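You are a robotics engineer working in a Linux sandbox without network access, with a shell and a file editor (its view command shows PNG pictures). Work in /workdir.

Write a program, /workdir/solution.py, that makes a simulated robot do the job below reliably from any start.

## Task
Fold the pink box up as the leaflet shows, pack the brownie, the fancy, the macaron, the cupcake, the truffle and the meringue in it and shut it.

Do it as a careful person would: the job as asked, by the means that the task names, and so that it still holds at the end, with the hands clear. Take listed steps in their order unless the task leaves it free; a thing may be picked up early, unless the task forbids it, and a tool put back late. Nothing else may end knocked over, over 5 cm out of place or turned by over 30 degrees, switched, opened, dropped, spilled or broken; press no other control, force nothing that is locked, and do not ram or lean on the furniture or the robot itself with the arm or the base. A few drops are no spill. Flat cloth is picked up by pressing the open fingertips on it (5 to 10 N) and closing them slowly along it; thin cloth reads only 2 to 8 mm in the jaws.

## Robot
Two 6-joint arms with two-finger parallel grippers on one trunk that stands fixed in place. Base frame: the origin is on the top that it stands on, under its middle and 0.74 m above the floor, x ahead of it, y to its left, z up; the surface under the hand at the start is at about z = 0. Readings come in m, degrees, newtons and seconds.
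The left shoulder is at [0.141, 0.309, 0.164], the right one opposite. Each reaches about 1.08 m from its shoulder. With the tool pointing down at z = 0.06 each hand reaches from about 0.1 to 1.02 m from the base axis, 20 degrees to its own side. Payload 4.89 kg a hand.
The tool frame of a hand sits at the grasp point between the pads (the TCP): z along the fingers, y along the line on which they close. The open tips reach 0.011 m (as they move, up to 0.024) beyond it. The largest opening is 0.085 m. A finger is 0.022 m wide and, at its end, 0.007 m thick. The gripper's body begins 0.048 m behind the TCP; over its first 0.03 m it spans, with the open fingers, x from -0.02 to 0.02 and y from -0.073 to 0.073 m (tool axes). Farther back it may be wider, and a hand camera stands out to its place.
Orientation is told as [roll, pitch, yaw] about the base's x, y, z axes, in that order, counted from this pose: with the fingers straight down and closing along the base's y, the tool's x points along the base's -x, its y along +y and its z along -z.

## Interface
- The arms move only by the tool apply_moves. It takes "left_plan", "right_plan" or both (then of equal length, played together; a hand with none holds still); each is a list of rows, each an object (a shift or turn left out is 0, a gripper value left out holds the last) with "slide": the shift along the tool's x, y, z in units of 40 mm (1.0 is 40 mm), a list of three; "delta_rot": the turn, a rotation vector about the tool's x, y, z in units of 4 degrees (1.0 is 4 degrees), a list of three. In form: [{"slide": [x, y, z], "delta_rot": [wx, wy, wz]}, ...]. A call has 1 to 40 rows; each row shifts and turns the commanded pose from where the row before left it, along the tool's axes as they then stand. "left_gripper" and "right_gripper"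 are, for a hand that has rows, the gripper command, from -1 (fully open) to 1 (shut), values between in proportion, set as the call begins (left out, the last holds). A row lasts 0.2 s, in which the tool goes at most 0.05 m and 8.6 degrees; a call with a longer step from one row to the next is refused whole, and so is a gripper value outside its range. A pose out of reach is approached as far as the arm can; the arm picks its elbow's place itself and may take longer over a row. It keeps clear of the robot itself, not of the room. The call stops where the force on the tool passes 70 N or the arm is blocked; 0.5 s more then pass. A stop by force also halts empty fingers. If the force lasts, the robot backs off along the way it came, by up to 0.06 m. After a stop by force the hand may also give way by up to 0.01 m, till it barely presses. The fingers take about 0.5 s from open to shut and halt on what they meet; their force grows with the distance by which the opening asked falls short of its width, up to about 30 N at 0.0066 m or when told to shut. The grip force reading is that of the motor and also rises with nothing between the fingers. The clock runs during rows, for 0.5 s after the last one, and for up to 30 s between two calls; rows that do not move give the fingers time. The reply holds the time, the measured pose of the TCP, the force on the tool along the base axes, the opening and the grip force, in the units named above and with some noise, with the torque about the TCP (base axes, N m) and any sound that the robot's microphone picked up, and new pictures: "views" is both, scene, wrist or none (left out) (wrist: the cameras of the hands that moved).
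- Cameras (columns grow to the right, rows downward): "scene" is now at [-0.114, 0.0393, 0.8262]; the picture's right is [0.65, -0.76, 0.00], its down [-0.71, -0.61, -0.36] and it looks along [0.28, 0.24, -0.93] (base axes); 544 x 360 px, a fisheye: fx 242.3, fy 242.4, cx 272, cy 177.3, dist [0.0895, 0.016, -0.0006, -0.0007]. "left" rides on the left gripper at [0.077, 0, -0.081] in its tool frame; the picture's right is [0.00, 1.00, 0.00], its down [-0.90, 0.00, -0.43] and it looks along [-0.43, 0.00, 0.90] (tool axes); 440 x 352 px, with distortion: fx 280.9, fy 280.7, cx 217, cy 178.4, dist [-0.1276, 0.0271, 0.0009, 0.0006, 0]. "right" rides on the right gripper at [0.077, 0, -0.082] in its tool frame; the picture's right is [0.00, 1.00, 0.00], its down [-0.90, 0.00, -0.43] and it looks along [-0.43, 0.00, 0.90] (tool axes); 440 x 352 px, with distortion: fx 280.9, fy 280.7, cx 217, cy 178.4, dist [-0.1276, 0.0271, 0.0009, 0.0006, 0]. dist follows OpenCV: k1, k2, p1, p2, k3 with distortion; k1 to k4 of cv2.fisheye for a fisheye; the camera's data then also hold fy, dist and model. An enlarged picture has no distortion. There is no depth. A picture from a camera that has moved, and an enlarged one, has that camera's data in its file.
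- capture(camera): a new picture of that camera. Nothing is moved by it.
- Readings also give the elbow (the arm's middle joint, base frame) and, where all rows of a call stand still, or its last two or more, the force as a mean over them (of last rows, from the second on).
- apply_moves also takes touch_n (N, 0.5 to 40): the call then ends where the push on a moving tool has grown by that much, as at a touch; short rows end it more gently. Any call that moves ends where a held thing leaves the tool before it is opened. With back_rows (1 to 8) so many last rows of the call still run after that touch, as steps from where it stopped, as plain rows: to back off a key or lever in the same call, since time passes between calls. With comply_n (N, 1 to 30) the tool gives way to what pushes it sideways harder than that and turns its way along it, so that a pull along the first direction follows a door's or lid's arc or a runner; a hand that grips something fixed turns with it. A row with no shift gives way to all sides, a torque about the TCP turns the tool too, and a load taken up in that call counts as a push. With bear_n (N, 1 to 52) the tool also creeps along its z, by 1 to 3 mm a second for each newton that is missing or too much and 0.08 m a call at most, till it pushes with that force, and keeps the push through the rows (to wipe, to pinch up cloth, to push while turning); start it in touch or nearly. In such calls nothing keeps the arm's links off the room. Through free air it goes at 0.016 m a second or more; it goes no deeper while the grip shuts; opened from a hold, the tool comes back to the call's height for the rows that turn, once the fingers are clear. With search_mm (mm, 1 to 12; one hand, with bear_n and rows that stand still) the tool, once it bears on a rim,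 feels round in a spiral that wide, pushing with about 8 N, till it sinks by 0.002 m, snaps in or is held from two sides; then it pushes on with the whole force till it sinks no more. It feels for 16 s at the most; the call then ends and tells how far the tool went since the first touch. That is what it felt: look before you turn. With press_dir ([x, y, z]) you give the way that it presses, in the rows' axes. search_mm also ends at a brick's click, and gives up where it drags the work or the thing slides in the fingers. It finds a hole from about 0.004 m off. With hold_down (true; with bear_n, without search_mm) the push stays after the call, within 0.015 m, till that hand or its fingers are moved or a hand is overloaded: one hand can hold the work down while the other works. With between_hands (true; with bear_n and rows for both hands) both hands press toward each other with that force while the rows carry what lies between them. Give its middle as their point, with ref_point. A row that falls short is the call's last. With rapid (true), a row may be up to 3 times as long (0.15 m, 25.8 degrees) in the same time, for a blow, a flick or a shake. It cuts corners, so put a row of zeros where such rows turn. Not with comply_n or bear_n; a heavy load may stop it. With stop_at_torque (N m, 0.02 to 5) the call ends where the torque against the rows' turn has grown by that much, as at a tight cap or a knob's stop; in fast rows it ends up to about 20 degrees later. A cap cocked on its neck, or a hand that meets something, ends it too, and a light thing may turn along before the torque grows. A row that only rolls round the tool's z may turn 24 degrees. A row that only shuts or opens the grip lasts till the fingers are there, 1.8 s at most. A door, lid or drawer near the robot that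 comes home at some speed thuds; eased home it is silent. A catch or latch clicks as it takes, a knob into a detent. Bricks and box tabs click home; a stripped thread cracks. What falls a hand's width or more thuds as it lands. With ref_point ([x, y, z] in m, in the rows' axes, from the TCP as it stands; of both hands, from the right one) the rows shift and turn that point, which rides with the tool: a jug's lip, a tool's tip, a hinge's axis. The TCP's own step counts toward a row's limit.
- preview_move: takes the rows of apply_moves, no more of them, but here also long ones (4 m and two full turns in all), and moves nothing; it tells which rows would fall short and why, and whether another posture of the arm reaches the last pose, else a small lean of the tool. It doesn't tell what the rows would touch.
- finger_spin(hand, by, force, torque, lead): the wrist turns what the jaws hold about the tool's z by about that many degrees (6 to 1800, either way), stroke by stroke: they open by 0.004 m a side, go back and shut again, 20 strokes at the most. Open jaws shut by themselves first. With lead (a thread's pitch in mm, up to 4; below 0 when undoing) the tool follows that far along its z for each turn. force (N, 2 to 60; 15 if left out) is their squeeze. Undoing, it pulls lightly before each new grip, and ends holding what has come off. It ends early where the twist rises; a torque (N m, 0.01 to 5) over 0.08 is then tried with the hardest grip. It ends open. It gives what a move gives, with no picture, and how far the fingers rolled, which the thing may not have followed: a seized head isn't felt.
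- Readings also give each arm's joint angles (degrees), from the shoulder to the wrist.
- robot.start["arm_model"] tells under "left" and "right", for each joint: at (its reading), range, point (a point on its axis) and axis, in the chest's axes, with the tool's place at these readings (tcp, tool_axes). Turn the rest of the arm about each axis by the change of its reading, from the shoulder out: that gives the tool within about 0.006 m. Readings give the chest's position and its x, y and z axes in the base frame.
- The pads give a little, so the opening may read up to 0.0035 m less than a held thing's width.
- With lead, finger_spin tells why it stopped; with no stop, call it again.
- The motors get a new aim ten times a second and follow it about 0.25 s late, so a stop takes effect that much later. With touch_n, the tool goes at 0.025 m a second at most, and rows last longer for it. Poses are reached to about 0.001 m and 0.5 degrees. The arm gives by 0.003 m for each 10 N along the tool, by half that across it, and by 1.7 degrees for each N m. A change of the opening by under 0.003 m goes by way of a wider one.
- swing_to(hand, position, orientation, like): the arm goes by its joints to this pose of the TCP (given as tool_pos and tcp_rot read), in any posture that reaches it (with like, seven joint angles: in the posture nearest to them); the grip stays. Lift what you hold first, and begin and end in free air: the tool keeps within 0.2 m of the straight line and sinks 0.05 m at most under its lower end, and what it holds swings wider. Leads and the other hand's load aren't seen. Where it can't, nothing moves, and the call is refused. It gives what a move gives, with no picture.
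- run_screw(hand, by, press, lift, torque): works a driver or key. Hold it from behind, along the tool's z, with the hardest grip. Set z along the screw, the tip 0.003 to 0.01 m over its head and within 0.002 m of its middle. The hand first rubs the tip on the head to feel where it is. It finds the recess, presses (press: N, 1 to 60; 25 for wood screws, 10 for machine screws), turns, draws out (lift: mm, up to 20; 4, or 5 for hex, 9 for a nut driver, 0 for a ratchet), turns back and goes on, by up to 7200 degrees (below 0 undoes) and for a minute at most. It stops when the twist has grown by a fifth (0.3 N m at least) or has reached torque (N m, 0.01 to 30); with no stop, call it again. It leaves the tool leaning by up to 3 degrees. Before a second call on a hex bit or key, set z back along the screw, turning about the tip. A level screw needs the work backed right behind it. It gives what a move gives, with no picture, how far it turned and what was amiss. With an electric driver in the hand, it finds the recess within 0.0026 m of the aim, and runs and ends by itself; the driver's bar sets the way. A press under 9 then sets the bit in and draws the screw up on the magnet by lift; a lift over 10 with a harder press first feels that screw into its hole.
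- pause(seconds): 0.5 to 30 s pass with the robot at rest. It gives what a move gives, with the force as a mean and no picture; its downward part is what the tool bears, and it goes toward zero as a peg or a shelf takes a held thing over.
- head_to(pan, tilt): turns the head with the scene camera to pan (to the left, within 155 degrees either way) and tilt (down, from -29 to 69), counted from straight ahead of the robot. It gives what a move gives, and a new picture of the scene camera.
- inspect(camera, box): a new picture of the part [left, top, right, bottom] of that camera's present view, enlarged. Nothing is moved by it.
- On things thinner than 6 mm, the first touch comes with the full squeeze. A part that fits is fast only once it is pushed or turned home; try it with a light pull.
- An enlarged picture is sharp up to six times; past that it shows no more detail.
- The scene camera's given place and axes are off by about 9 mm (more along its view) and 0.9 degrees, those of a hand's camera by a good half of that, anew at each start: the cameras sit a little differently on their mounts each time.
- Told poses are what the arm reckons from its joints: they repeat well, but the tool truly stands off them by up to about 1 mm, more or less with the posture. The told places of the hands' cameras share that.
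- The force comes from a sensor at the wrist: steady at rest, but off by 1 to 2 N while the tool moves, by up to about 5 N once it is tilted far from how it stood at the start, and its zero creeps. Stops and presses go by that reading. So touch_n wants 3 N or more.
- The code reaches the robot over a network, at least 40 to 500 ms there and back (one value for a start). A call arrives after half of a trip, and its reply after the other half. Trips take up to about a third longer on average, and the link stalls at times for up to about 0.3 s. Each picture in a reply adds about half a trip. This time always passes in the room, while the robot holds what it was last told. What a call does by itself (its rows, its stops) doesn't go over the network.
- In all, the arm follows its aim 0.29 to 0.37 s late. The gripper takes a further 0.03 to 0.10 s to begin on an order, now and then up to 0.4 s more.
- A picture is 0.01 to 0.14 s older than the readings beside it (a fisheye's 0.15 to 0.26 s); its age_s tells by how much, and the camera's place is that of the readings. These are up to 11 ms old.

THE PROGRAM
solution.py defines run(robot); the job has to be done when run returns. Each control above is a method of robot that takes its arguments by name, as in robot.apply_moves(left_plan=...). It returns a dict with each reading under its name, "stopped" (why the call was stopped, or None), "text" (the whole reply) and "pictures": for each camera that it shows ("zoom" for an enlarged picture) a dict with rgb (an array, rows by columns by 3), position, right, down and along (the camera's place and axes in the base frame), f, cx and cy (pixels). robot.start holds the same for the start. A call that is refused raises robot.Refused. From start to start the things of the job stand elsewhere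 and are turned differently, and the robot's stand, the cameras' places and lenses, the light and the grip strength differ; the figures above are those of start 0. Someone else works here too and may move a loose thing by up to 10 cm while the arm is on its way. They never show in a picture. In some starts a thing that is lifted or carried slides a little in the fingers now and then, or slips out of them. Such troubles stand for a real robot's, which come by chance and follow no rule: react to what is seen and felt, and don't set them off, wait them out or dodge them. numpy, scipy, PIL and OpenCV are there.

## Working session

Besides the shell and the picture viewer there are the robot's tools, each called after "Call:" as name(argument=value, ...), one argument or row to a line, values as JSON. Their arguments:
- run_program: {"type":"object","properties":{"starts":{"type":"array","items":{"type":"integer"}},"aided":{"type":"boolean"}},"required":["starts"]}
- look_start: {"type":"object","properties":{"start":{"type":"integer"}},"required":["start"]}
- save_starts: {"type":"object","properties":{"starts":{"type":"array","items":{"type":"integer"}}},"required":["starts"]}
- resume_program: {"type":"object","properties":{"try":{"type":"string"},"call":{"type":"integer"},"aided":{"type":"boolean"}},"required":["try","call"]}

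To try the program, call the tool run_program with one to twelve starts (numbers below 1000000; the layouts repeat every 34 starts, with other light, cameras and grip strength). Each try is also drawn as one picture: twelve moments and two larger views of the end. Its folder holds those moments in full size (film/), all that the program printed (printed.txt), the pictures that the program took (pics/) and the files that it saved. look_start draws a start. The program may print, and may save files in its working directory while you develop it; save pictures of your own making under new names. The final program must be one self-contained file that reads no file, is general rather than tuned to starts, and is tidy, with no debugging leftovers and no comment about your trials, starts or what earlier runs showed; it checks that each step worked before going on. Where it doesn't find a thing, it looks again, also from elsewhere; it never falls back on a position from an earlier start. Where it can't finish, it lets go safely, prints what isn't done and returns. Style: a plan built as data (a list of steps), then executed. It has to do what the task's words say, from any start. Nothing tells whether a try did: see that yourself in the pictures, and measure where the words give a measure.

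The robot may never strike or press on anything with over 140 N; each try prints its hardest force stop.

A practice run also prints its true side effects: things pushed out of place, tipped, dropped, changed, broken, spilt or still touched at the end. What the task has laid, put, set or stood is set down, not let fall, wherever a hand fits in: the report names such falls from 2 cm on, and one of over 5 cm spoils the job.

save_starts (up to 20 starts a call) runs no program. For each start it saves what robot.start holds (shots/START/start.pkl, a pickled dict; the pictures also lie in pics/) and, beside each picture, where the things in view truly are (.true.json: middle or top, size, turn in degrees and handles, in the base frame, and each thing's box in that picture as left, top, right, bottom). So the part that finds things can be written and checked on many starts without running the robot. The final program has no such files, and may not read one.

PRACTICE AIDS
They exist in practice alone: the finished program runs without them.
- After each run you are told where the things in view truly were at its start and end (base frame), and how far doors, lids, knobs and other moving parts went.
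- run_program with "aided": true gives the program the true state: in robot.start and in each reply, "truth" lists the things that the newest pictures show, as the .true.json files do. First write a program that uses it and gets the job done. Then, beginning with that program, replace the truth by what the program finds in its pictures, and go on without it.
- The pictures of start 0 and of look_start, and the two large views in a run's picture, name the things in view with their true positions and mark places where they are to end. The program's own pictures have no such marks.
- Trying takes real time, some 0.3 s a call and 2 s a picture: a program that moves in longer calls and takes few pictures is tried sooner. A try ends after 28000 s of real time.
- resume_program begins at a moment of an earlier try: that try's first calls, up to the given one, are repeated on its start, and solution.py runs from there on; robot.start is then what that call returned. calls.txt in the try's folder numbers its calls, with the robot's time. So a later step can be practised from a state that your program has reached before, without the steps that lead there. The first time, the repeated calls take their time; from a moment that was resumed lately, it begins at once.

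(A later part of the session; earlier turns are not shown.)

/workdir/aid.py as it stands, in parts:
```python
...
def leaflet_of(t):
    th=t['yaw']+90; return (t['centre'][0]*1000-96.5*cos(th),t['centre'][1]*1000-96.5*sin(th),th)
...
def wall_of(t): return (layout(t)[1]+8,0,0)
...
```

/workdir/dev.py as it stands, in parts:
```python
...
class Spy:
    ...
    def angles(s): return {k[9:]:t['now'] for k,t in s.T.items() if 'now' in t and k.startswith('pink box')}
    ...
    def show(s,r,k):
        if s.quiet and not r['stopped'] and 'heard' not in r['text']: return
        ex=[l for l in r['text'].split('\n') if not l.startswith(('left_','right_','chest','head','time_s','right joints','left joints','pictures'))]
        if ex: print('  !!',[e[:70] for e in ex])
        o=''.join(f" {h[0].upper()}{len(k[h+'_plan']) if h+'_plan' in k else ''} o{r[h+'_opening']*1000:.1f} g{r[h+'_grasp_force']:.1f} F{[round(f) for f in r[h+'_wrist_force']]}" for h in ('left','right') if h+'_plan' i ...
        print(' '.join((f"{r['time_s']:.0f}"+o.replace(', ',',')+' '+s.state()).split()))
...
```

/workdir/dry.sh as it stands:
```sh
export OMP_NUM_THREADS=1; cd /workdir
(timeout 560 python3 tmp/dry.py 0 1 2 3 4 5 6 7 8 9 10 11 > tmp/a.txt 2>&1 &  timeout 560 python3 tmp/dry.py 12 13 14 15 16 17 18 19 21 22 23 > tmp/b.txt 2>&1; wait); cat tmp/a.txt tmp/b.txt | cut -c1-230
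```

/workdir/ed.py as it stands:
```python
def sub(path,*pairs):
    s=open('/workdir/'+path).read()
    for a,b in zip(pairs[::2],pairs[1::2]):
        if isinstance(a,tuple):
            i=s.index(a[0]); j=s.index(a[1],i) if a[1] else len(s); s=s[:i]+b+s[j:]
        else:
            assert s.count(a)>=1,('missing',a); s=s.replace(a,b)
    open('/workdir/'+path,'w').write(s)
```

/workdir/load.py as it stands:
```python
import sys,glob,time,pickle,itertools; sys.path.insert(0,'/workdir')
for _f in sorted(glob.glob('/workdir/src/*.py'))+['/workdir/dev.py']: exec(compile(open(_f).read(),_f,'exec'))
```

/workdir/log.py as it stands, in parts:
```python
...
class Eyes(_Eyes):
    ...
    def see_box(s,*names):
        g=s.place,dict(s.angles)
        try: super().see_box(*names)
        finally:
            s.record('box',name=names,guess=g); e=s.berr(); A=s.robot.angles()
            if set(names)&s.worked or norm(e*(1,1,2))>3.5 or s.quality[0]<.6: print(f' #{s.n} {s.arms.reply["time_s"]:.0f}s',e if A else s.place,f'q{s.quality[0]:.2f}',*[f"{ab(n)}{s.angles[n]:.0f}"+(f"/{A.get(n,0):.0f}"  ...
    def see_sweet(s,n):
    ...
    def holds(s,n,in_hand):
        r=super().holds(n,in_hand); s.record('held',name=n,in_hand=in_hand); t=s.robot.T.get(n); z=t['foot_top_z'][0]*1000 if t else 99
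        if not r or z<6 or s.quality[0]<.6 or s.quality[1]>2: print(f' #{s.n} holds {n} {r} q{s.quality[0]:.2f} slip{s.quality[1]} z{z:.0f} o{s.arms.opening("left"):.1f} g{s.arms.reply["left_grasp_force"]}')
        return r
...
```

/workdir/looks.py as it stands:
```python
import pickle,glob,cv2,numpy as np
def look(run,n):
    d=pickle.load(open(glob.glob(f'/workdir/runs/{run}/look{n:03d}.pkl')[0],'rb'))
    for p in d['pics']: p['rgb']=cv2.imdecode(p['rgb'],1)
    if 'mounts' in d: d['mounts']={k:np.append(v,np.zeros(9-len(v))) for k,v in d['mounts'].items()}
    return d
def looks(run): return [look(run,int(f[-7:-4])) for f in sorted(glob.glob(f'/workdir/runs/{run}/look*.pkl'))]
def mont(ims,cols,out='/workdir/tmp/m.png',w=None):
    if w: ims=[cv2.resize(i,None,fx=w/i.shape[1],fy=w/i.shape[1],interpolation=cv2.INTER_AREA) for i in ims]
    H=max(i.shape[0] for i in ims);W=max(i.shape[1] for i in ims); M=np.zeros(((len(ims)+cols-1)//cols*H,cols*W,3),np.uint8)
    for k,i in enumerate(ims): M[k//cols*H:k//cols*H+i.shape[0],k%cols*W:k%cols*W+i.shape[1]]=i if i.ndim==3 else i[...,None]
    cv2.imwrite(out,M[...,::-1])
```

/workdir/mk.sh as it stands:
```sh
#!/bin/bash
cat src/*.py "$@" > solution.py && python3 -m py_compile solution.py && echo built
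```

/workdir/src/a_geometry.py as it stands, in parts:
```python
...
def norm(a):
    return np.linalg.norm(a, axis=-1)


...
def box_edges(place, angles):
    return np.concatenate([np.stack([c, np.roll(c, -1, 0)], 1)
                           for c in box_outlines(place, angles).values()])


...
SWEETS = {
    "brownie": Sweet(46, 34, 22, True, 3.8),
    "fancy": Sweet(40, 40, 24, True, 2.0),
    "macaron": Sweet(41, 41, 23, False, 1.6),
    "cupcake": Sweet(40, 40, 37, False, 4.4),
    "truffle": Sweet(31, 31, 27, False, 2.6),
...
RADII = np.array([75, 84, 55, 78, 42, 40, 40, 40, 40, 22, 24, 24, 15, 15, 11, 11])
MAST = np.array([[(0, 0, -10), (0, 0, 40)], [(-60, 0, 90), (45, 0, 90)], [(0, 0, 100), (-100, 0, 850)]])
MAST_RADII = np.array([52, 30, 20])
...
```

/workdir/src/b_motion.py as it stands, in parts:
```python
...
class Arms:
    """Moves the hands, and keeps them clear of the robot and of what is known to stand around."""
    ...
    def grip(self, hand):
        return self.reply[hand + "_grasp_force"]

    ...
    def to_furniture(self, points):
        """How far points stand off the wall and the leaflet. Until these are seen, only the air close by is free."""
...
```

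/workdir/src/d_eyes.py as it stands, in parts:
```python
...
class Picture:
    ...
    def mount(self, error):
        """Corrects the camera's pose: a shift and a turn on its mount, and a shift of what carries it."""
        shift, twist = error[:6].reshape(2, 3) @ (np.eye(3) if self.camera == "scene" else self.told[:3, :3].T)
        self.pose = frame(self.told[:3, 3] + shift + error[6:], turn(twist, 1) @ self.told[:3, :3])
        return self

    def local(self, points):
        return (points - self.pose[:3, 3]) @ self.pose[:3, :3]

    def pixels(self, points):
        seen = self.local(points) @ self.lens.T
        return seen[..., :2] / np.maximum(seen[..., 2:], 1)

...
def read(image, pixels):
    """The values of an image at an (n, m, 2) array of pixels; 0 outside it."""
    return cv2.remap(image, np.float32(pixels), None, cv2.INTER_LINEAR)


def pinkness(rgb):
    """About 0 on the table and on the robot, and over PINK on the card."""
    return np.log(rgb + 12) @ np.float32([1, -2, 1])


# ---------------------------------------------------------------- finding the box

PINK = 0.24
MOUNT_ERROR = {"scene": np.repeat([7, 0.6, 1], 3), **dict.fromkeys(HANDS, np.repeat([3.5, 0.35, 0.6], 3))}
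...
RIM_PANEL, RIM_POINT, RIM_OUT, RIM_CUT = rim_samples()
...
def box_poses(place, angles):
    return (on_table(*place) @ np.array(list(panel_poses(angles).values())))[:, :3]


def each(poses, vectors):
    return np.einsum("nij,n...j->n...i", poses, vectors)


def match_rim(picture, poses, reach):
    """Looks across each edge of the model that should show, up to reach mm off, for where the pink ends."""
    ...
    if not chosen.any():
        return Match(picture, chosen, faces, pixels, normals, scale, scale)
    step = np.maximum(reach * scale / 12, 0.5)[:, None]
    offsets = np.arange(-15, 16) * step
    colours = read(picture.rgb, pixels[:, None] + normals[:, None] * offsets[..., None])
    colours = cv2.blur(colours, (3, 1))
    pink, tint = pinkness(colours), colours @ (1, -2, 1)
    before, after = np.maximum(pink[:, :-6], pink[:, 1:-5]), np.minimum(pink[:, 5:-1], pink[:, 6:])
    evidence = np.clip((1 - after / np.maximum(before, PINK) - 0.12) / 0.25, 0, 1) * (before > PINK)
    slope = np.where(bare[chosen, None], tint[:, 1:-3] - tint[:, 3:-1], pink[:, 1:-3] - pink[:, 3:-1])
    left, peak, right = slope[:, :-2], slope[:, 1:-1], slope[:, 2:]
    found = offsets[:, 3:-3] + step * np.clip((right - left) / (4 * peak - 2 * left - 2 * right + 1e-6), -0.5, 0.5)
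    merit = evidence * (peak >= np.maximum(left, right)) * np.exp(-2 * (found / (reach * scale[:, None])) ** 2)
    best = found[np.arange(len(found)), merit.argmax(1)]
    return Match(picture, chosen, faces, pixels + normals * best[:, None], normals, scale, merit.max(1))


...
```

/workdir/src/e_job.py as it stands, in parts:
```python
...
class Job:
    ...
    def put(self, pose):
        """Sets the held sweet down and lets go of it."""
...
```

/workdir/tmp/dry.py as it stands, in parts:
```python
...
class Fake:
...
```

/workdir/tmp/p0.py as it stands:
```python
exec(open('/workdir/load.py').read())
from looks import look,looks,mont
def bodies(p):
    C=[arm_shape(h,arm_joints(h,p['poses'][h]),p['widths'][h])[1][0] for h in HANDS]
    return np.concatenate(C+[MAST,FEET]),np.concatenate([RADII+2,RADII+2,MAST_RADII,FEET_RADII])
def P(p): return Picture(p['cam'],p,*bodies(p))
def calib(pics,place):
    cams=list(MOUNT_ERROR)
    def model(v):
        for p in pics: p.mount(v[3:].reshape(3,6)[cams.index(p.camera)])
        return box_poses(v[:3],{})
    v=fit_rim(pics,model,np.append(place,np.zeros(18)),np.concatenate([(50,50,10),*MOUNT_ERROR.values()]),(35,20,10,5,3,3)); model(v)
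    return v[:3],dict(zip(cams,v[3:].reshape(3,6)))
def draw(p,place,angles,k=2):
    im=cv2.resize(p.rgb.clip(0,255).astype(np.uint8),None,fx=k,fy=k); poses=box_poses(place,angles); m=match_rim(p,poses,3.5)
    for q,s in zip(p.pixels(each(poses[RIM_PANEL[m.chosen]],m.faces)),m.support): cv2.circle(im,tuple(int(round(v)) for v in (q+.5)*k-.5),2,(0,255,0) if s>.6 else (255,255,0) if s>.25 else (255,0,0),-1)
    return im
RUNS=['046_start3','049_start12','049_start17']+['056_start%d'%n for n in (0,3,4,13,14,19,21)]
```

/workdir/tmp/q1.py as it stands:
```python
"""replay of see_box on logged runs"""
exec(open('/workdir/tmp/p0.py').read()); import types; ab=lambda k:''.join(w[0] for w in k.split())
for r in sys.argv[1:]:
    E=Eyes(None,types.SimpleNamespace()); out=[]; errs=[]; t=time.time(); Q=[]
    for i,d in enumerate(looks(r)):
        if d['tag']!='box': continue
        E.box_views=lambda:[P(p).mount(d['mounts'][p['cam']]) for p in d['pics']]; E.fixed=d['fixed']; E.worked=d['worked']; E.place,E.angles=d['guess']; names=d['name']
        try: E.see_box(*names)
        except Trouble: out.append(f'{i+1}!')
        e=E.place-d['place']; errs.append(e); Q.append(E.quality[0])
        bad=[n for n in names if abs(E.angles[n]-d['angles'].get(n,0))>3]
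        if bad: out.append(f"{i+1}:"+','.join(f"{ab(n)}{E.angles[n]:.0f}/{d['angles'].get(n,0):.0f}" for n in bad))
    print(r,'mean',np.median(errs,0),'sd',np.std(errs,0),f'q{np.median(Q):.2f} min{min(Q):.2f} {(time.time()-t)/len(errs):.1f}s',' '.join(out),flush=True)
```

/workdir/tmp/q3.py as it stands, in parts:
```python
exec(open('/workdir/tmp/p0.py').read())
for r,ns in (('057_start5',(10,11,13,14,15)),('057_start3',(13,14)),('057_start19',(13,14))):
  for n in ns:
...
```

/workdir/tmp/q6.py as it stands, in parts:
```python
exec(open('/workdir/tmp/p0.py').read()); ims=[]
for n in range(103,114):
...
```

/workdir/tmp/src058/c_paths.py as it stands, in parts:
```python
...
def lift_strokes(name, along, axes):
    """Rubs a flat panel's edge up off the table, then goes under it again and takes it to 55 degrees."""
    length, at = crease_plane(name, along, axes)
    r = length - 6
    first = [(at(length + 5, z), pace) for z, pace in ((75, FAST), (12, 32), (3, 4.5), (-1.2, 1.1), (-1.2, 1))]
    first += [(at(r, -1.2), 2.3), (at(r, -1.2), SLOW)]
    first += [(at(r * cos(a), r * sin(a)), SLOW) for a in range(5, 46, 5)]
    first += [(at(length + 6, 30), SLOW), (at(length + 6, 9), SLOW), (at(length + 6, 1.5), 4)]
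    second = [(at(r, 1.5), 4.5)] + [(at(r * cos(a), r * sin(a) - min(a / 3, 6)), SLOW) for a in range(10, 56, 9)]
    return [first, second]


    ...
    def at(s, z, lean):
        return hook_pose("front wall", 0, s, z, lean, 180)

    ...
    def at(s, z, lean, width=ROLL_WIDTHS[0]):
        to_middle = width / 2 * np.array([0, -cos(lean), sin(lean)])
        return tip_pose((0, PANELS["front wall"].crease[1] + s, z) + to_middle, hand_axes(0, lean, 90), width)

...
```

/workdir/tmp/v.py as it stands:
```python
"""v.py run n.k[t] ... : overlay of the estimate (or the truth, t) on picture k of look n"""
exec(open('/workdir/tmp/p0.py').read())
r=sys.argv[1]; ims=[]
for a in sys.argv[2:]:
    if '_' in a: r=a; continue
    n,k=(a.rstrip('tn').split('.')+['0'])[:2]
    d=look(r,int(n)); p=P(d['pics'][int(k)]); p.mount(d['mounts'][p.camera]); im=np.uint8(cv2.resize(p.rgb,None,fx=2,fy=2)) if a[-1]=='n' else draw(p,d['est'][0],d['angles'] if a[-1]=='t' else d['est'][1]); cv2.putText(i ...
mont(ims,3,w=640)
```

Call:
resume_program(
  try="057_start5",
  call=101,
)

```text
start 5: the program ran to its end; ended at 543 s after 72 calls; force stops 0; side effects: cake box is still touched; picture: runs/063_start5/film.png
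truly, at the start (base frame, m): pink box middle [0.153, -0.22, 0.001], turned -163.0 degrees; brownie middle [0.277, 0.119, 0.011], turned -112.0 degrees; pink box inside top [0.153, -0.221, 0.002], turned -163.0 degrees; fancy middle [0.079, 0.086, 0.012], turned 49.0 degrees; macaron middle [0.002, 0.201, 0.012], turned -130.0 degrees; cupcake middle [0.314, -0.002, 0.018], turned 120.0 degrees; truffle middle [0.55, 0.304, 0.013], turned 152.0 degrees; meringue middle [0.418, 0.326, 0.016], turned -57.0 degrees; leaflet middle [0.482, -0.302, 0.133], turned -98.0 degrees; plug middle [0.25, 0.34, 0.014], turned -168.0 degrees; pink box left back ear middle [0.305, -0.283, 0.001], turned to 0.0 degrees (shut 90.0, open 0.0); pink box left side middle [0.274, -0.183, 0.001], turned to 0.0 degrees (shut 90.0, open 0.0); pink box left lid wing middle [0.327, -0.387, 0.001], turned to 0.0 degrees (shut 90.0, open 0.0); pink box left front ear middle [0.243, -0.081, 0.001], turned to -0.0 degrees (shut 90.0, open 0.0)
truly, at the end (base frame, m): pink box middle [0.098, -0.187, 0.001], turned -173.0 degrees; brownie middle [0.277, 0.119, 0.011], turned -112.0 degrees; pink box inside top [0.098, -0.189, 0.002], turned -173.0 degrees; fancy middle [0.079, 0.086, 0.012], turned 49.0 degrees; macaron middle [0.002, 0.201, 0.012], turned -130.0 degrees; cupcake middle [0.314, -0.002, 0.018], turned 120.0 degrees; pink box left side middle [0.198, -0.176, 0.027], turned to 89.6 degrees (shut 90.0, open 0.0); pink box right side middle [-0.029, -0.202, 0.001], turned to 0.1 degrees (shut 90.0, open 0.0); pink box right front ear middle [-0.041, -0.096, 0.001], turned to 0.1 degrees (shut 90.0, open 0.0); pink box left front ear middle [0.206, -0.075, 0.027], turned to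 -40.8 degrees (shut 90.0, open 0.0); pink box left back ear middle [0.228, -0.271, 0.027], turned to -42.1 degrees (shut 90.0, open 0.0); pink box front wall middle [0.085, -0.082, 0.001], turned to 0.0 degrees (shut 90.0, open 0.0); pink box back wall middle [0.11, -0.292, 0.001], turned to 0.1 degrees (shut 90.0, open 0.0); pink box right back ear middle [-0.016, -0.306, 0.001], turned to 0.1 degrees (shut 90.0, open 0.0); pink box wall top middle [0.082, -0.054, 0.001], turned to -0.0 degrees (shut 90.0, open 0.0); pink box inner wall middle [0.079, -0.026, 0.001], turned to -0.0 degrees (shut 90.0, open 0.0)
truly, parts that move: pink box left back ear turns from 90 (shut) to 0 (open) degrees: 0 at the start, -42.4 to 0 on the way, -42.1 at the end; pink box left side turns from 90 (shut) to 0 (open) degrees: 0 at the start, 0 to 89.7 on the way, 89.6 at the end; pink box left lid wing turns from 90 (shut) to 0 (open) degrees: 0 at the start, 0 to 0 on the way, 0 at the end; pink box left front ear turns from 90 (shut) to 0 (open) degrees: -0 at the start, -41.1 to -0 on the way, -40.8 at the end; pink box right side turns from 90 (shut) to 0 (open) degrees: 0.1 at the start, 0.1 to 0.1 on the way, 0.1 at the end; pink box front wall turns from 90 (shut) to 0 (open) degrees: 0.2 at the start, 0 to 0.2 on the way, 0 at the end; pink box back wall turns from 90 (shut) to 0 (open) degrees: 0.1 at the start, 0.1 to 0.1 on the way, 0.1 at the end; pink box right front ear turns from 90 (shut) to 0 (open) degrees: 0.2 at the start, 0.1 to 0.2 on the way, 0.1 at the end
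-1.2 1 0 . . . . . . . . . . . . . . . . . .
-1.2 1 0 . . . . . . . . . . . . . . . . . .
-1.2 2.3 0 . . . . . . . . . . . . . . . . . .
-1.2 1 0 . . . . . . . . . . . . . . . . . .
```

```bash
cd /workdir
python3 - <<'E'
from ed import sub
sub('src/c_paths.py','(at(r, -1.2), 2.3)','(at(r, -1.2), 1)')
import glob,cv2,os
for f in sorted(glob.glob('runs/00[1-2]*/pics/*zoom*.png')): print(f,cv2.imread(f).shape)
E
```

```text
(no output)
```

```bash
cd /workdir && ls runs | head -8; ls runs/00*/pics | head -40
```

```text
002_start1
003_start11
005_start11
006_start11
007_start3
008_start3
009_start3
010_start3
runs/002_start1/pics:
000_left.json
000_left.png
000_right.json
000_right.png
000_scene.json
000_scene.png

runs/003_start11/pics:
000_left.json
000_left.png
000_right.json
000_right.png
000_scene.json
000_scene.png
001_zoom.json
001_zoom.png
002_zoom.json
002_zoom.png
003_zoom.json
003_zoom.png
004_zoom.json
004_zoom.png
005_zoom.json
005_zoom.png
006_zoom.json
006_zoom.png

runs/005_start11/pics:
000_left.json
000_left.png
000_right.json
000_right.png
000_scene.json
000_scene.png
001_right.json
001_right.png
002_right.json
002_right.png
002_scene.json
```

View /workdir/runs/003_start11/pics/001_zoom.png

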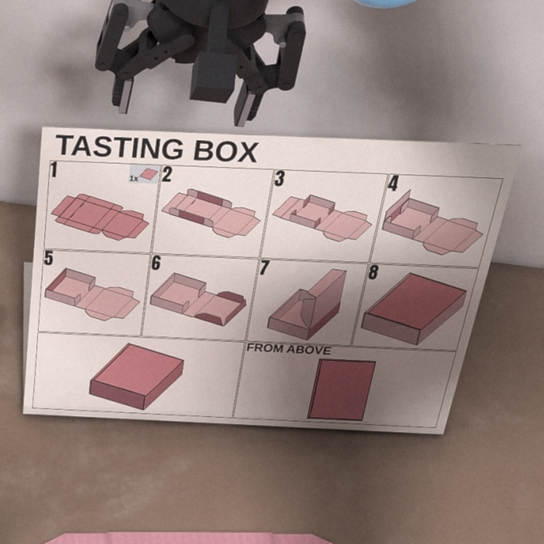

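```bash
cd /workdir && export OMP_NUM_THREADS=1; python3 tmp/v.py 058_start14 50.0 50.1 50.2 && cat tmp/dry.py
```

```text
"""kinematic dry run of the whole plan on the saved layouts"""
import sys,io,contextlib; sys.path.insert(0,'/workdir')
exec(open('/workdir/load.py').read())
exec(open('/workdir/aid.py').read()); T=pickle.load(open('/workdir/tmp/truth.pkl','rb'))
class Fake:
    class Refused(Exception): pass
    def __init__(s,n):
        st=pickle.load(open(f'/workdir/shots/{n}/start.pkl','rb')); s.start=st; s.T=T[n]; s.t=0; s.w={h:85 for h in HANDS}; s.low=np.full(4,999.); s.P=dict(Arms(s).aim)
    def rep(s):
        r={'text':'click click','stopped':None,'time_s':s.t}
        for h,p in s.P.items(): r.update({h+'_tool_pos':p[:3,3]/1000,h+'_tcp_rot':Rotation.from_matrix(p[:3,:3]@FINGERS_DOWN).as_euler('xyz',degrees=True),h+'_opening':max(s.w[h]-1,2)/1000,h+'_wrist_force':[0,0,20],h+'_grasp_force':0})
        return r
    def apply_moves(s,**k):
        n=len(k.get('left_plan') or k['right_plan']); s.t+=n*.2+.85; J=[]
        for h in HANDS:
            if h+'_gripper' in k: s.w[h]=(1-k[h+'_gripper'])*42.5
        for i in range(n):
            for h in HANDS:
                if h+'_plan' in k:
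                    r=k[h+'_plan'][i]; assert norm(np.array(r['slide']))<=1.25 and norm(np.array(r['delta_rot']))<=2.15
                    s.P[h]=s.P[h]@frame(np.multiply(r['slide'],40),turn(r['delta_rot'],4))
            J.append(s.A.joints(s.P))
        c=s.A.clearances(np.array(J),s.w).min(0); c=np.array([c[:2].min(),c[2:4].min(),c[4]])
        if n>1 and np.abs(np.diff(J,axis=0)).max()>90: c[0]=-900-np.abs(np.diff(J,axis=0)).max(0).argmax()
        lf=carry(np.linalg.inv(on_table(*s.A.leaflet)),box_edges(s.E.place,s.E.angles).reshape(-1,3)) if s.A.leaflet else np.array([[-99,0,0]])
        s.low=np.minimum(s.low,[*c,np.maximum(-lf[:,0]+lf[:,2]*.65,np.abs(lf[:,1])-210).min()]); return s.rep()
    def pause(s,seconds): s.t+=seconds; return s.rep()
    def preview_move(s,**k): return {'text':''}
class Eyes(TruthEyes):
    worked=set()
    def survey(s,pan):
        x=s.r.T['pink box']; s.place=np.array([x['centre'][0]*1000,x['centre'][1]*1000,x['yaw']%360-180]); s.arms.leaflet=leaflet_of(s.r.T['leaflet']); s.arms.wall=wall_of(s.r.T['leaflet']); s.find_sweets(); s.see_box()
    def find_sweets(s,c=None): TruthEyes.find_sweets(s,None); s.sweets.setdefault('truffle',np.array([148,302,0.]))
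    def see_box(s,name=None):
        if name in s.worked:
            s.angles[name]={'front wall':44,'lid flap':50}.get(name,90)
            if name.endswith('side'): s.angles.update({name[:-4]+e:-41 for e in ('front ear','back ear')})
        s.arms.edges=box_edges(s.place,s.angles)
    find_box=see_box
    see_surroundings=find_sweets
    def view(s,h,g=None): s.nv=getattr(s,'nv',0)+1; return namedtuple('V','camera')(h)
    def calibrate(s,v): s.worked=set()
    def see_sweet(s,n): return s.sweets[n]
    def holds(s,*a): return True
for n in [int(a) for a in sys.argv[1:]]:
    if n not in T: continue
    R=Fake(n); job=Job(R); R.A=job.arms; R.E=job.eyes; o=[]; t0=time.time()
    for st in build_plan():
        R.low[:]=999; f=io.StringIO(); t1=R.t
        with contextlib.redirect_stdout(f): ok=_co(job,st)
        g=''.join(w[0] for w in st.goal.split()[2:]) if st.goal[:4]=='fold' else st.goal.split()[-1]
        if g not in('things','lbe') and (R.low[:2].min()<22 or R.low[2]<27 or R.low[3]<0 and g[1:]!='fe') or f.getvalue(): o.append(f"{g}{R.low.round().astype(int).tolist()}".replace(' ','')+f.getvalue().partition(':')[2][:45].strip())
        if g=='folding' and R.t>t1: o.append('ASIDE')
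        if not ok: o.append('FAILED'); break
    print(n,round(R.t),f'{time.time()-t0:.0f}s v{job.eyes.nv}',*o,flush=True)
```

View /workdir/tmp/m.png

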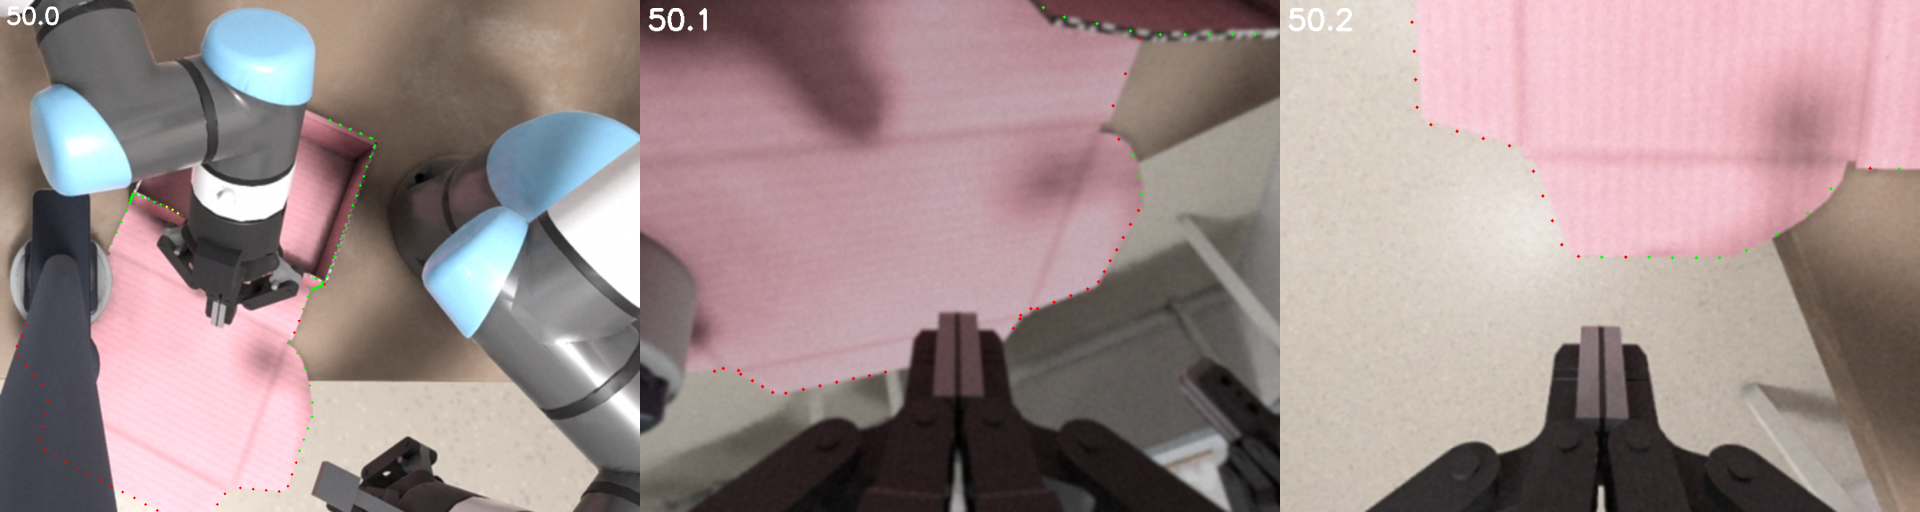

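```bash
cd /workdir && export OMP_NUM_THREADS=1; cat > tmp/q7.py <<'E'
exec(open('/workdir/tmp/p0.py').read()); np.set_printoptions(precision=2)
for r in ['057_start5','057_start19']+['058_start%d'%n for n in (0,1,2,3,4,6,13,14)]:
    S={c:[] for c in MOUNT_ERROR}
    for d in looks(r)[2:66:2]:
        if d['tag']!='box': continue
        for s in d['pics']:
            p=P(s).mount(d['mounts'][s['cam']]); poses=box_poses(*d['est'][:2]); m=match_rim(p,poses,9)
            if len(m.scale):
                q=p.pixels(each(poses[RIM_PANEL[m.chosen]],m.faces)); S[p.camera].append(pinkness(read(cv2.blur(p.rgb,(3,3)),q[:,None]+m.normals[:,None]*(np.array([-1,1])*(3+2.5*m.scale[:,None]))[...,None])))
    print(r[4:].ljust(8),*[f"{c[0]} in{np.percentile(v[:,0],(10,25,50))} out{np.percentile(v[:,1],(10,50,90))}".replace('0.','.') for c,v in ((c,np.concatenate(v)) for c,v in S.items())])
d=look('058_start14',50)
for s,pts in zip(d['pics'],(((200,400),(330,380),(330,280)),((290,160),(330,170),(370,50)),((130,70),(60,130),(390,150)))): print([(s['rgb'][y,x].tolist(),round(float(pinkness(cv2.blur(np.float32(s['rgb']),(5,5)))[y,x]),2)) for x,y in pts])
E
python3 tmp/q7.py
```

```text
start5   s in[.2  .32 .36] out[-.01  .04  .07] l in[.26 .31 .35] out[-.01  .02  .07] r in[.26 .32 .35] out[-.01  .03  .15]
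start19  s in[.27 .36 .39] out[.02 .07 .11] l in[.31 .34 .38] out[.01 .04 .08] r in[.32 .37 .41] out[.04 .08 .13]
start0   s in[.29 .38 .42] out[.06 .1  .13] l in[.36 .41 .44] out[.07 .1  .14] r in[.3  .38 .43] out[.05 .1  .14]
start1   s in[.25 .34 .37] out[.01 .06 .09] l in[.36 .4  .43] out[.05 .09 .13] r in[.26 .34 .39] out[.01 .06 .1 ]
start2   s in[.28 .35 .39] out[.04 .08 .12] l in[.36 .39 .42] out[.05 .09 .13] r in[.26 .37 .42] out[.03 .08 .13]
start3   s in[.17 .33 .36] out[-.    .04  .07] l in[.35 .38 .41] out[.03 .06 .11] r in[.25 .35 .4 ] out[.02 .06 .11]
start4   s in[.18 .31 .35] out[-.    .04  .07] l in[.36 .39 .43] out[.06 .09 .13] r in[.27 .35 .41] out[.01 .05 .09]
start6   s in[.18 .3  .35] out[.   .04 .08] l in[.29 .35 .38] out[.01 .05 .08] r in[.21 .35 .42] out[.04 .09 .13]
start13  s in[.21 .31 .34] out[-.01  .03  .06] l in[.35 .37 .41] out[.04 .08 .12] r in[.24 .37 .41] out[.02 .07 .11]
start14  s in[.16 .24 .35] out[-.    .04  .07] l in[.3  .34 .37] out[-.    .03  .09] r in[.19 .31 .37] out[-.    .04  .09]
[([255, 211, 220], 0.23), ([227, 217, 207], 0.0), ([102, 86, 75], 0.03)]
[([196, 159, 169], 0.24), ([158, 149, 141], 0.01), ([143, 126, 112], 0.02)]
[([249, 198, 211], 0.25), ([217, 207, 193], -0.01), ([171, 148, 131], 0.03)]
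```

```bash
cd /workdir && export OMP_NUM_THREADS=1; python3 - <<'E'
from ed import sub
sub('src/d_eyes.py','PINK = 0.24','PINK = 0.18',
'np.clip((1 - after / np.maximum(before, PINK) - 0.12) / 0.25, 0, 1)','np.clip(((before - after) / np.maximum(before, 0.3) - 0.12) / 0.25, 0, 1)')
sub('src/a_geometry.py','(-100, 0, 850)','(-90, 0, 775)')
E
python3 tmp/v.py 058_start14 50.0 50.1 50.2;  (python3 tmp/q1.py 057_start3 057_start19 058_start0 058_start2 058_start4 > tmp/a.txt 2>&1 & python3 tmp/q1.py 057_start5 058_start14 058_start6 058_start13 > tmp/b.txt 2>&1; wait); cat tmp/a.txt tmp/b.txt
```

```text
057_start3 mean [0.5 0.3 0.1] sd [0.8 0.9 0.2] q0.94 min0.80 0.4s 19:rfe-84/-42 22:rfe95/91 24:lfe-84/-39,rfe-84/91 37:rbe-84/-43 40:rbe95/92 42:rs0/90,rfe-84/91,rbe-84/92 43:rbe-84/92 47:rs0/90,rfe-84/91,rbe-84/92 48:rbe-84/92 52:rs0/90,rfe-84/91,rbe-84/92 53:rbe-84/92
057_start19 mean [ 1.  -0.2 -0. ] sd [0.9 0.9 0.3] q0.94 min0.00 0.3s 19:rfe-84/-42 22:rfe95/92 35:rbe-84/-43 38:rbe-42/92 54! 60! 66! 114! 118! 118:l0/92
058_start0 mean [ 1.5 -0.5  0.1] sd [0.6 0.6 0.2] q0.96 min0.79 0.3s 42:fw43/0
058_start2 mean [0.9 0.7 0.1] sd [0.7 0.8 0.3] q0.95 min0.00 0.3s 19:rfe-84/-43 35:rbe-84/-44 44:fw43/0 54! 116! 116:l0/92
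058_start4 mean [ 0.  -0.6 -0.2] sd [0.6 0.8 0.2] q0.95 min0.82 0.3s 24:rfe-84/-40 27:rfe95/92 40:rbe-84/-41 49:fw49/0
057_start5 mean [ 1.6  1.4 -0.5] sd [1.7 2.1 0.5] q0.92 min0.00 0.3s 13:ls0/90,lfe-84/-41,lbe-84/-42 20:rfe-84/-44 36:rbe-84/-45 45:fw49/0 55! 67! 116:l89/93 117! 117:l64/93
058_start14 mean [ 1.5  0.5 -0.1] sd [0.8 0.6 0.3] q0.92 min0.64 0.4s 44:fw45/0
058_start6 mean [ 0.3  0.3 -0.2] sd [0.8 0.8 0.3] q0.96 min0.63 0.3s 19:rfe-84/-42 35:rbe-84/-43 44:fw48/42 111:lbe-27/91,rbe-84/91,rlw0/93 125!
058_start13 mean [ 0.4  1.1 -0. ] sd [0.8 0.9 0.3] q0.94 min0.50 0.3s 23:rfe-84/-42 26:rfe96/92 39:rbe-84/-43 48:fw43/0 49! 52! 58! 64! 122! 122:l0/93
```

View /workdir/tmp/m.png

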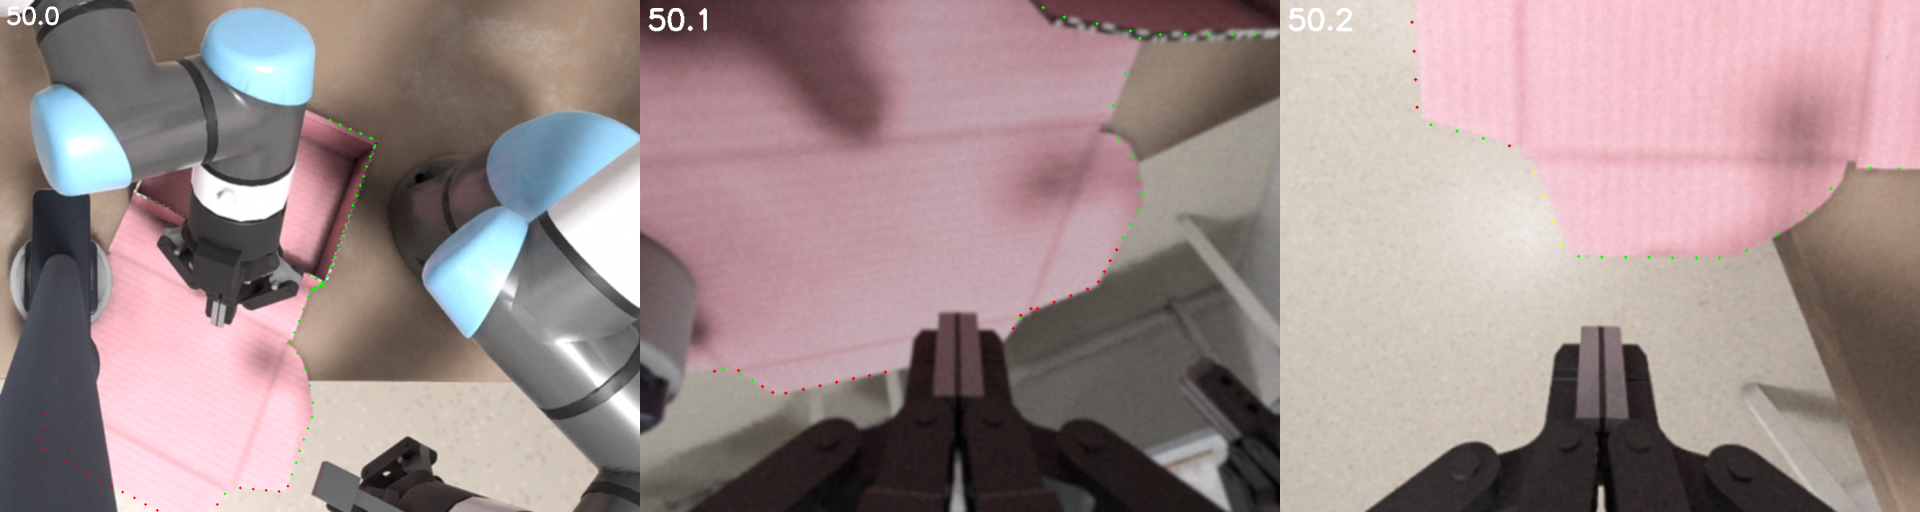

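```bash
cd /workdir && export OMP_NUM_THREADS=1; python3 - <<'E'
from ed import sub
sub('src/d_eyes.py','PINK = 0.18','PINK = 0.24',
'np.clip(((before - after) / np.maximum(before, 0.3) - 0.12) / 0.25, 0, 1)','np.clip((1 - after / np.maximum(before, PINK) - 0.12) / 0.25, 0, 1)',
('    """About 0 on the table','\n\n# ---------------------------------------------------------------- finding the box'),'''    """About 0 on the table and on the robot, and over PINK on the card, also where glare makes it pale."""
    return np.log(rgb + 12) @ np.float32([1, -2, 1]) * np.clip(rgb[..., 1] / 90 - 0.3, 1, 2)
''')
sub('src/a_geometry.py','(-90, 0, 775)','(-160, 0, 820)')
E
python3 tmp/v.py 058_start14 50.0 50.1 50.2; cat > tmp/q8.py <<'E'
exec(open('/workdir/tmp/p0.py').read()); ims=[cv2.imread('tmp/m.png')[...,::-1]]; C=[]
for r in ('058_start0','058_start6'):
  for d in looks(r)[:66]:
    for s in d['pics']:
        if s['cam']=='scene': continue
        p=P(s).mount(d['mounts'][s['cam']]); L=np.linspace(*MAST[2],30); px=p.pixels(L); ok=(px>0).all(1)&(px<(440,352)).all(1)&(p.local(L)[:,2]>50); C.append((ok.sum(),len(C),p))
out=[]
for n,_,p in sorted(C)[::-1][:8:2]:
    im=np.uint8(p.rgb)
    for top,col in (((-160,0,820),(0,255,0)),((-100,0,850),(255,0,0))):
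        for q in p.pixels(np.linspace((0,0,100),top,30)[:n]): cv2.circle(im,tuple(int(v) for v in q),2,col,-1)
    out.append(im)
mont(ims+[np.hstack(out)],1,w=1500)
E
python3 tmp/q8.py;  (python3 tmp/q1.py 057_start3 057_start19 058_start0 058_start2 058_start4 > tmp/a.txt 2>&1 & python3 tmp/q1.py 057_start5 058_start14 058_start6 058_start13 > tmp/b.txt 2>&1; wait); cat tmp/a.txt tmp/b.txt
```

```text
057_start3 mean [0.1 0.3 0.2] sd [0.6 0.6 0.2] q0.94 min0.85 0.5s 40:rbe95/92 52:rbe96/92
057_start19 mean [ 1.1 -0.3 -0. ] sd [0.7 0.6 0.2] q0.95 min0.90 0.3s 
058_start0 mean [ 1.5 -0.4  0.2] sd [0.6 0.5 0.2] q0.95 min0.90 0.3s 42:fw43/0
058_start2 mean [0.7 0.6 0.1] sd [0.5 0.5 0.2] q0.95 min0.85 0.2s 44:fw43/0
058_start4 mean [-0.1 -0.2 -0.1] sd [0.5 0.5 0.2] q0.95 min0.84 0.2s 27:rfe96/92 49:fw44/0
057_start5 mean [ 1.2  2.5 -0.5] sd [0.8 0.7 0.3] q0.93 min0.80 0.3s 45:fw45/0 58:rlw99/95 116:l90/93
058_start14 mean [ 1.3  0.6 -0.1] sd [0.7 0.5 0.2] q0.94 min0.84 0.3s 44:fw43/0
058_start6 mean [ 0.1  0.5 -0.1] sd [0.6 0.7 0.3] q0.95 min0.88 0.3s 
058_start13 mean [0.3 0.8 0.1] sd [0.5 0.5 0.2] q0.95 min0.91 0.2s 48:fw43/0
```

View /workdir/tmp/m.png

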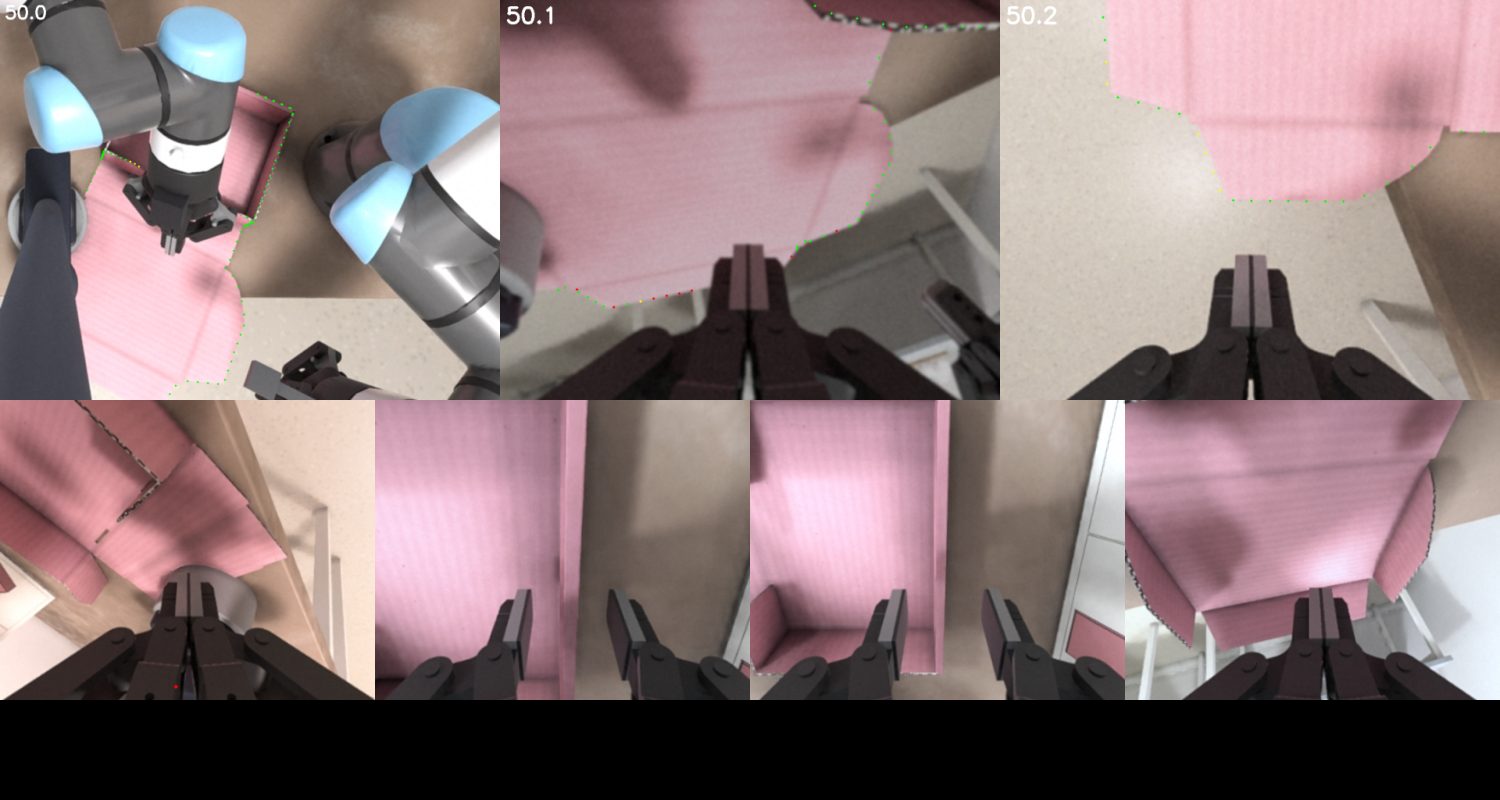

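```bash
cd /workdir && export OMP_NUM_THREADS=1; python3 - <<'E'
from ed import sub
sub('tmp/dry.py',"h+'_grasp_force':0","h+'_grasp_force':2*(s.w[h]>20)","    worked=set()\n    def survey","    worked=set(); slip=0\n    def survey",
"    if n not in T: continue\n    R=Fake(n);","""    if n>=100:
        import copy; g=np.random.default_rng(n); m=int(g.choice([k for k in T if k<100])); L=copy.deepcopy(T[m]); A=Arms(Fake(m)); A.leaflet=leaflet_of(L['leaflet']); A.wall=wall_of(L['leaflet']); b=L['pink box']
        for _ in range(50):
            pl=np.array([b['centre'][0]*1000,b['centre'][1]*1000,b['yaw']%360-180])+g.uniform(-1,1,3)*(25,30,20); e=box_edges(pl,{})
            if A.to_furniture(e).min()>5 and abs(pl[2])<42: b['centre']=[pl[0]/1e3,pl[1]/1e3,0]; b['yaw']=pl[2]+180; break
        z=np.linspace(e[:,0,:2],e[:,1,:2],6).reshape(-1,2); put=[np.array(L['plug']['centre'][:2])*1000] if 'plug' in L else [np.array([250,340])]
        for k in SWEETS:
            while 1:
                q=g.uniform((-15,-20),(580,490))
                if norm(q-put).min()>75 and norm(q-(60,420))>145 and norm(q)>100 and norm(z-q).min()>45 and A.to_furniture(np.append(q,0))>40: break
            put.append(q); L[k]={**L.get(k,L['fancy']),'name':k,'centre':[*q/1000,.01],'yaw':g.uniform(-180,180)}
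        R=Fake(m); R.T=L
    elif n in T: R=Fake(n)
    else: continue
    if 1: pass
    x=0;""","    print(n,round(R.t),f'{time.time()-t0:.0f}s v{job.eyes.nv}',*o,flush=True)","    o=[x for x in o if x!='ASIDE' and not re.fullmatch(r'lid\\[[2-9]\\d,\\d\\d,1[12],\\d+\\]',x)]\n    if o or job.eyes.nv<7: print(n,round(R.t),f'v{job.eyes.nv}',*o,flush=True)")
E
bash dry.sh; echo; (timeout 400 python3 tmp/dry.py $(seq 100 127) > tmp/a.txt 2>&1 &  timeout 400 python3 tmp/dry.py $(seq 128 155) > tmp/b.txt 2>&1; wait); cat tmp/a.txt tmp/b.txt | cut -c1-230
```

```text
4 600 v8 folding[16,91,352,33]

118 584 v8 brownie[20,91,90,83]
123 613 v8 brownie[-5,89,86,50]
126 586 v8 brownie[6,90,81,108]
128 610 v8 meringue[17,91,152,161]
132 603 v8 brownie[16,90,94,76]
145 588 v8 cupcake[16,85,57,69]
147 595 v8 cupcake[3,79,75,106]
153 629 v8 macaron[8,91,76,161]
```

```bash
cd /workdir && python3 - <<'E'
from ed import sub
sub('log.py',"if set(names)&s.worked or norm(e*(1,1,2))>3.5 or s.quality[0]<.6:","if any(A and abs(s.angles[n]-A.get(n,0))>4 and A.get(n) or n in s.worked and s.angles[n]<{'front wall':38,'lid flap':44}.get(n,89) for n in names) or norm(e*(1,1,2))>4 or s.quality[0]<.7:",
"s.quality[1]>2:","s.quality[1]>6 or not .7<s.arms.grip('left')<3.5:")
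sub('dev.py',"if s.quiet and not r['stopped'] and 'heard' not in r['text']: return","if s.quiet and (not r['stopped'] or 'left the tool' in r['stopped'] and len(k['left_plan'] if 'left_plan' in k else '12345')<5) and ('heard' not in r['text'] or 'heard: click, click' in r['text']): return")
E
./mk.sh dev.py log.py
```

```text
built
```

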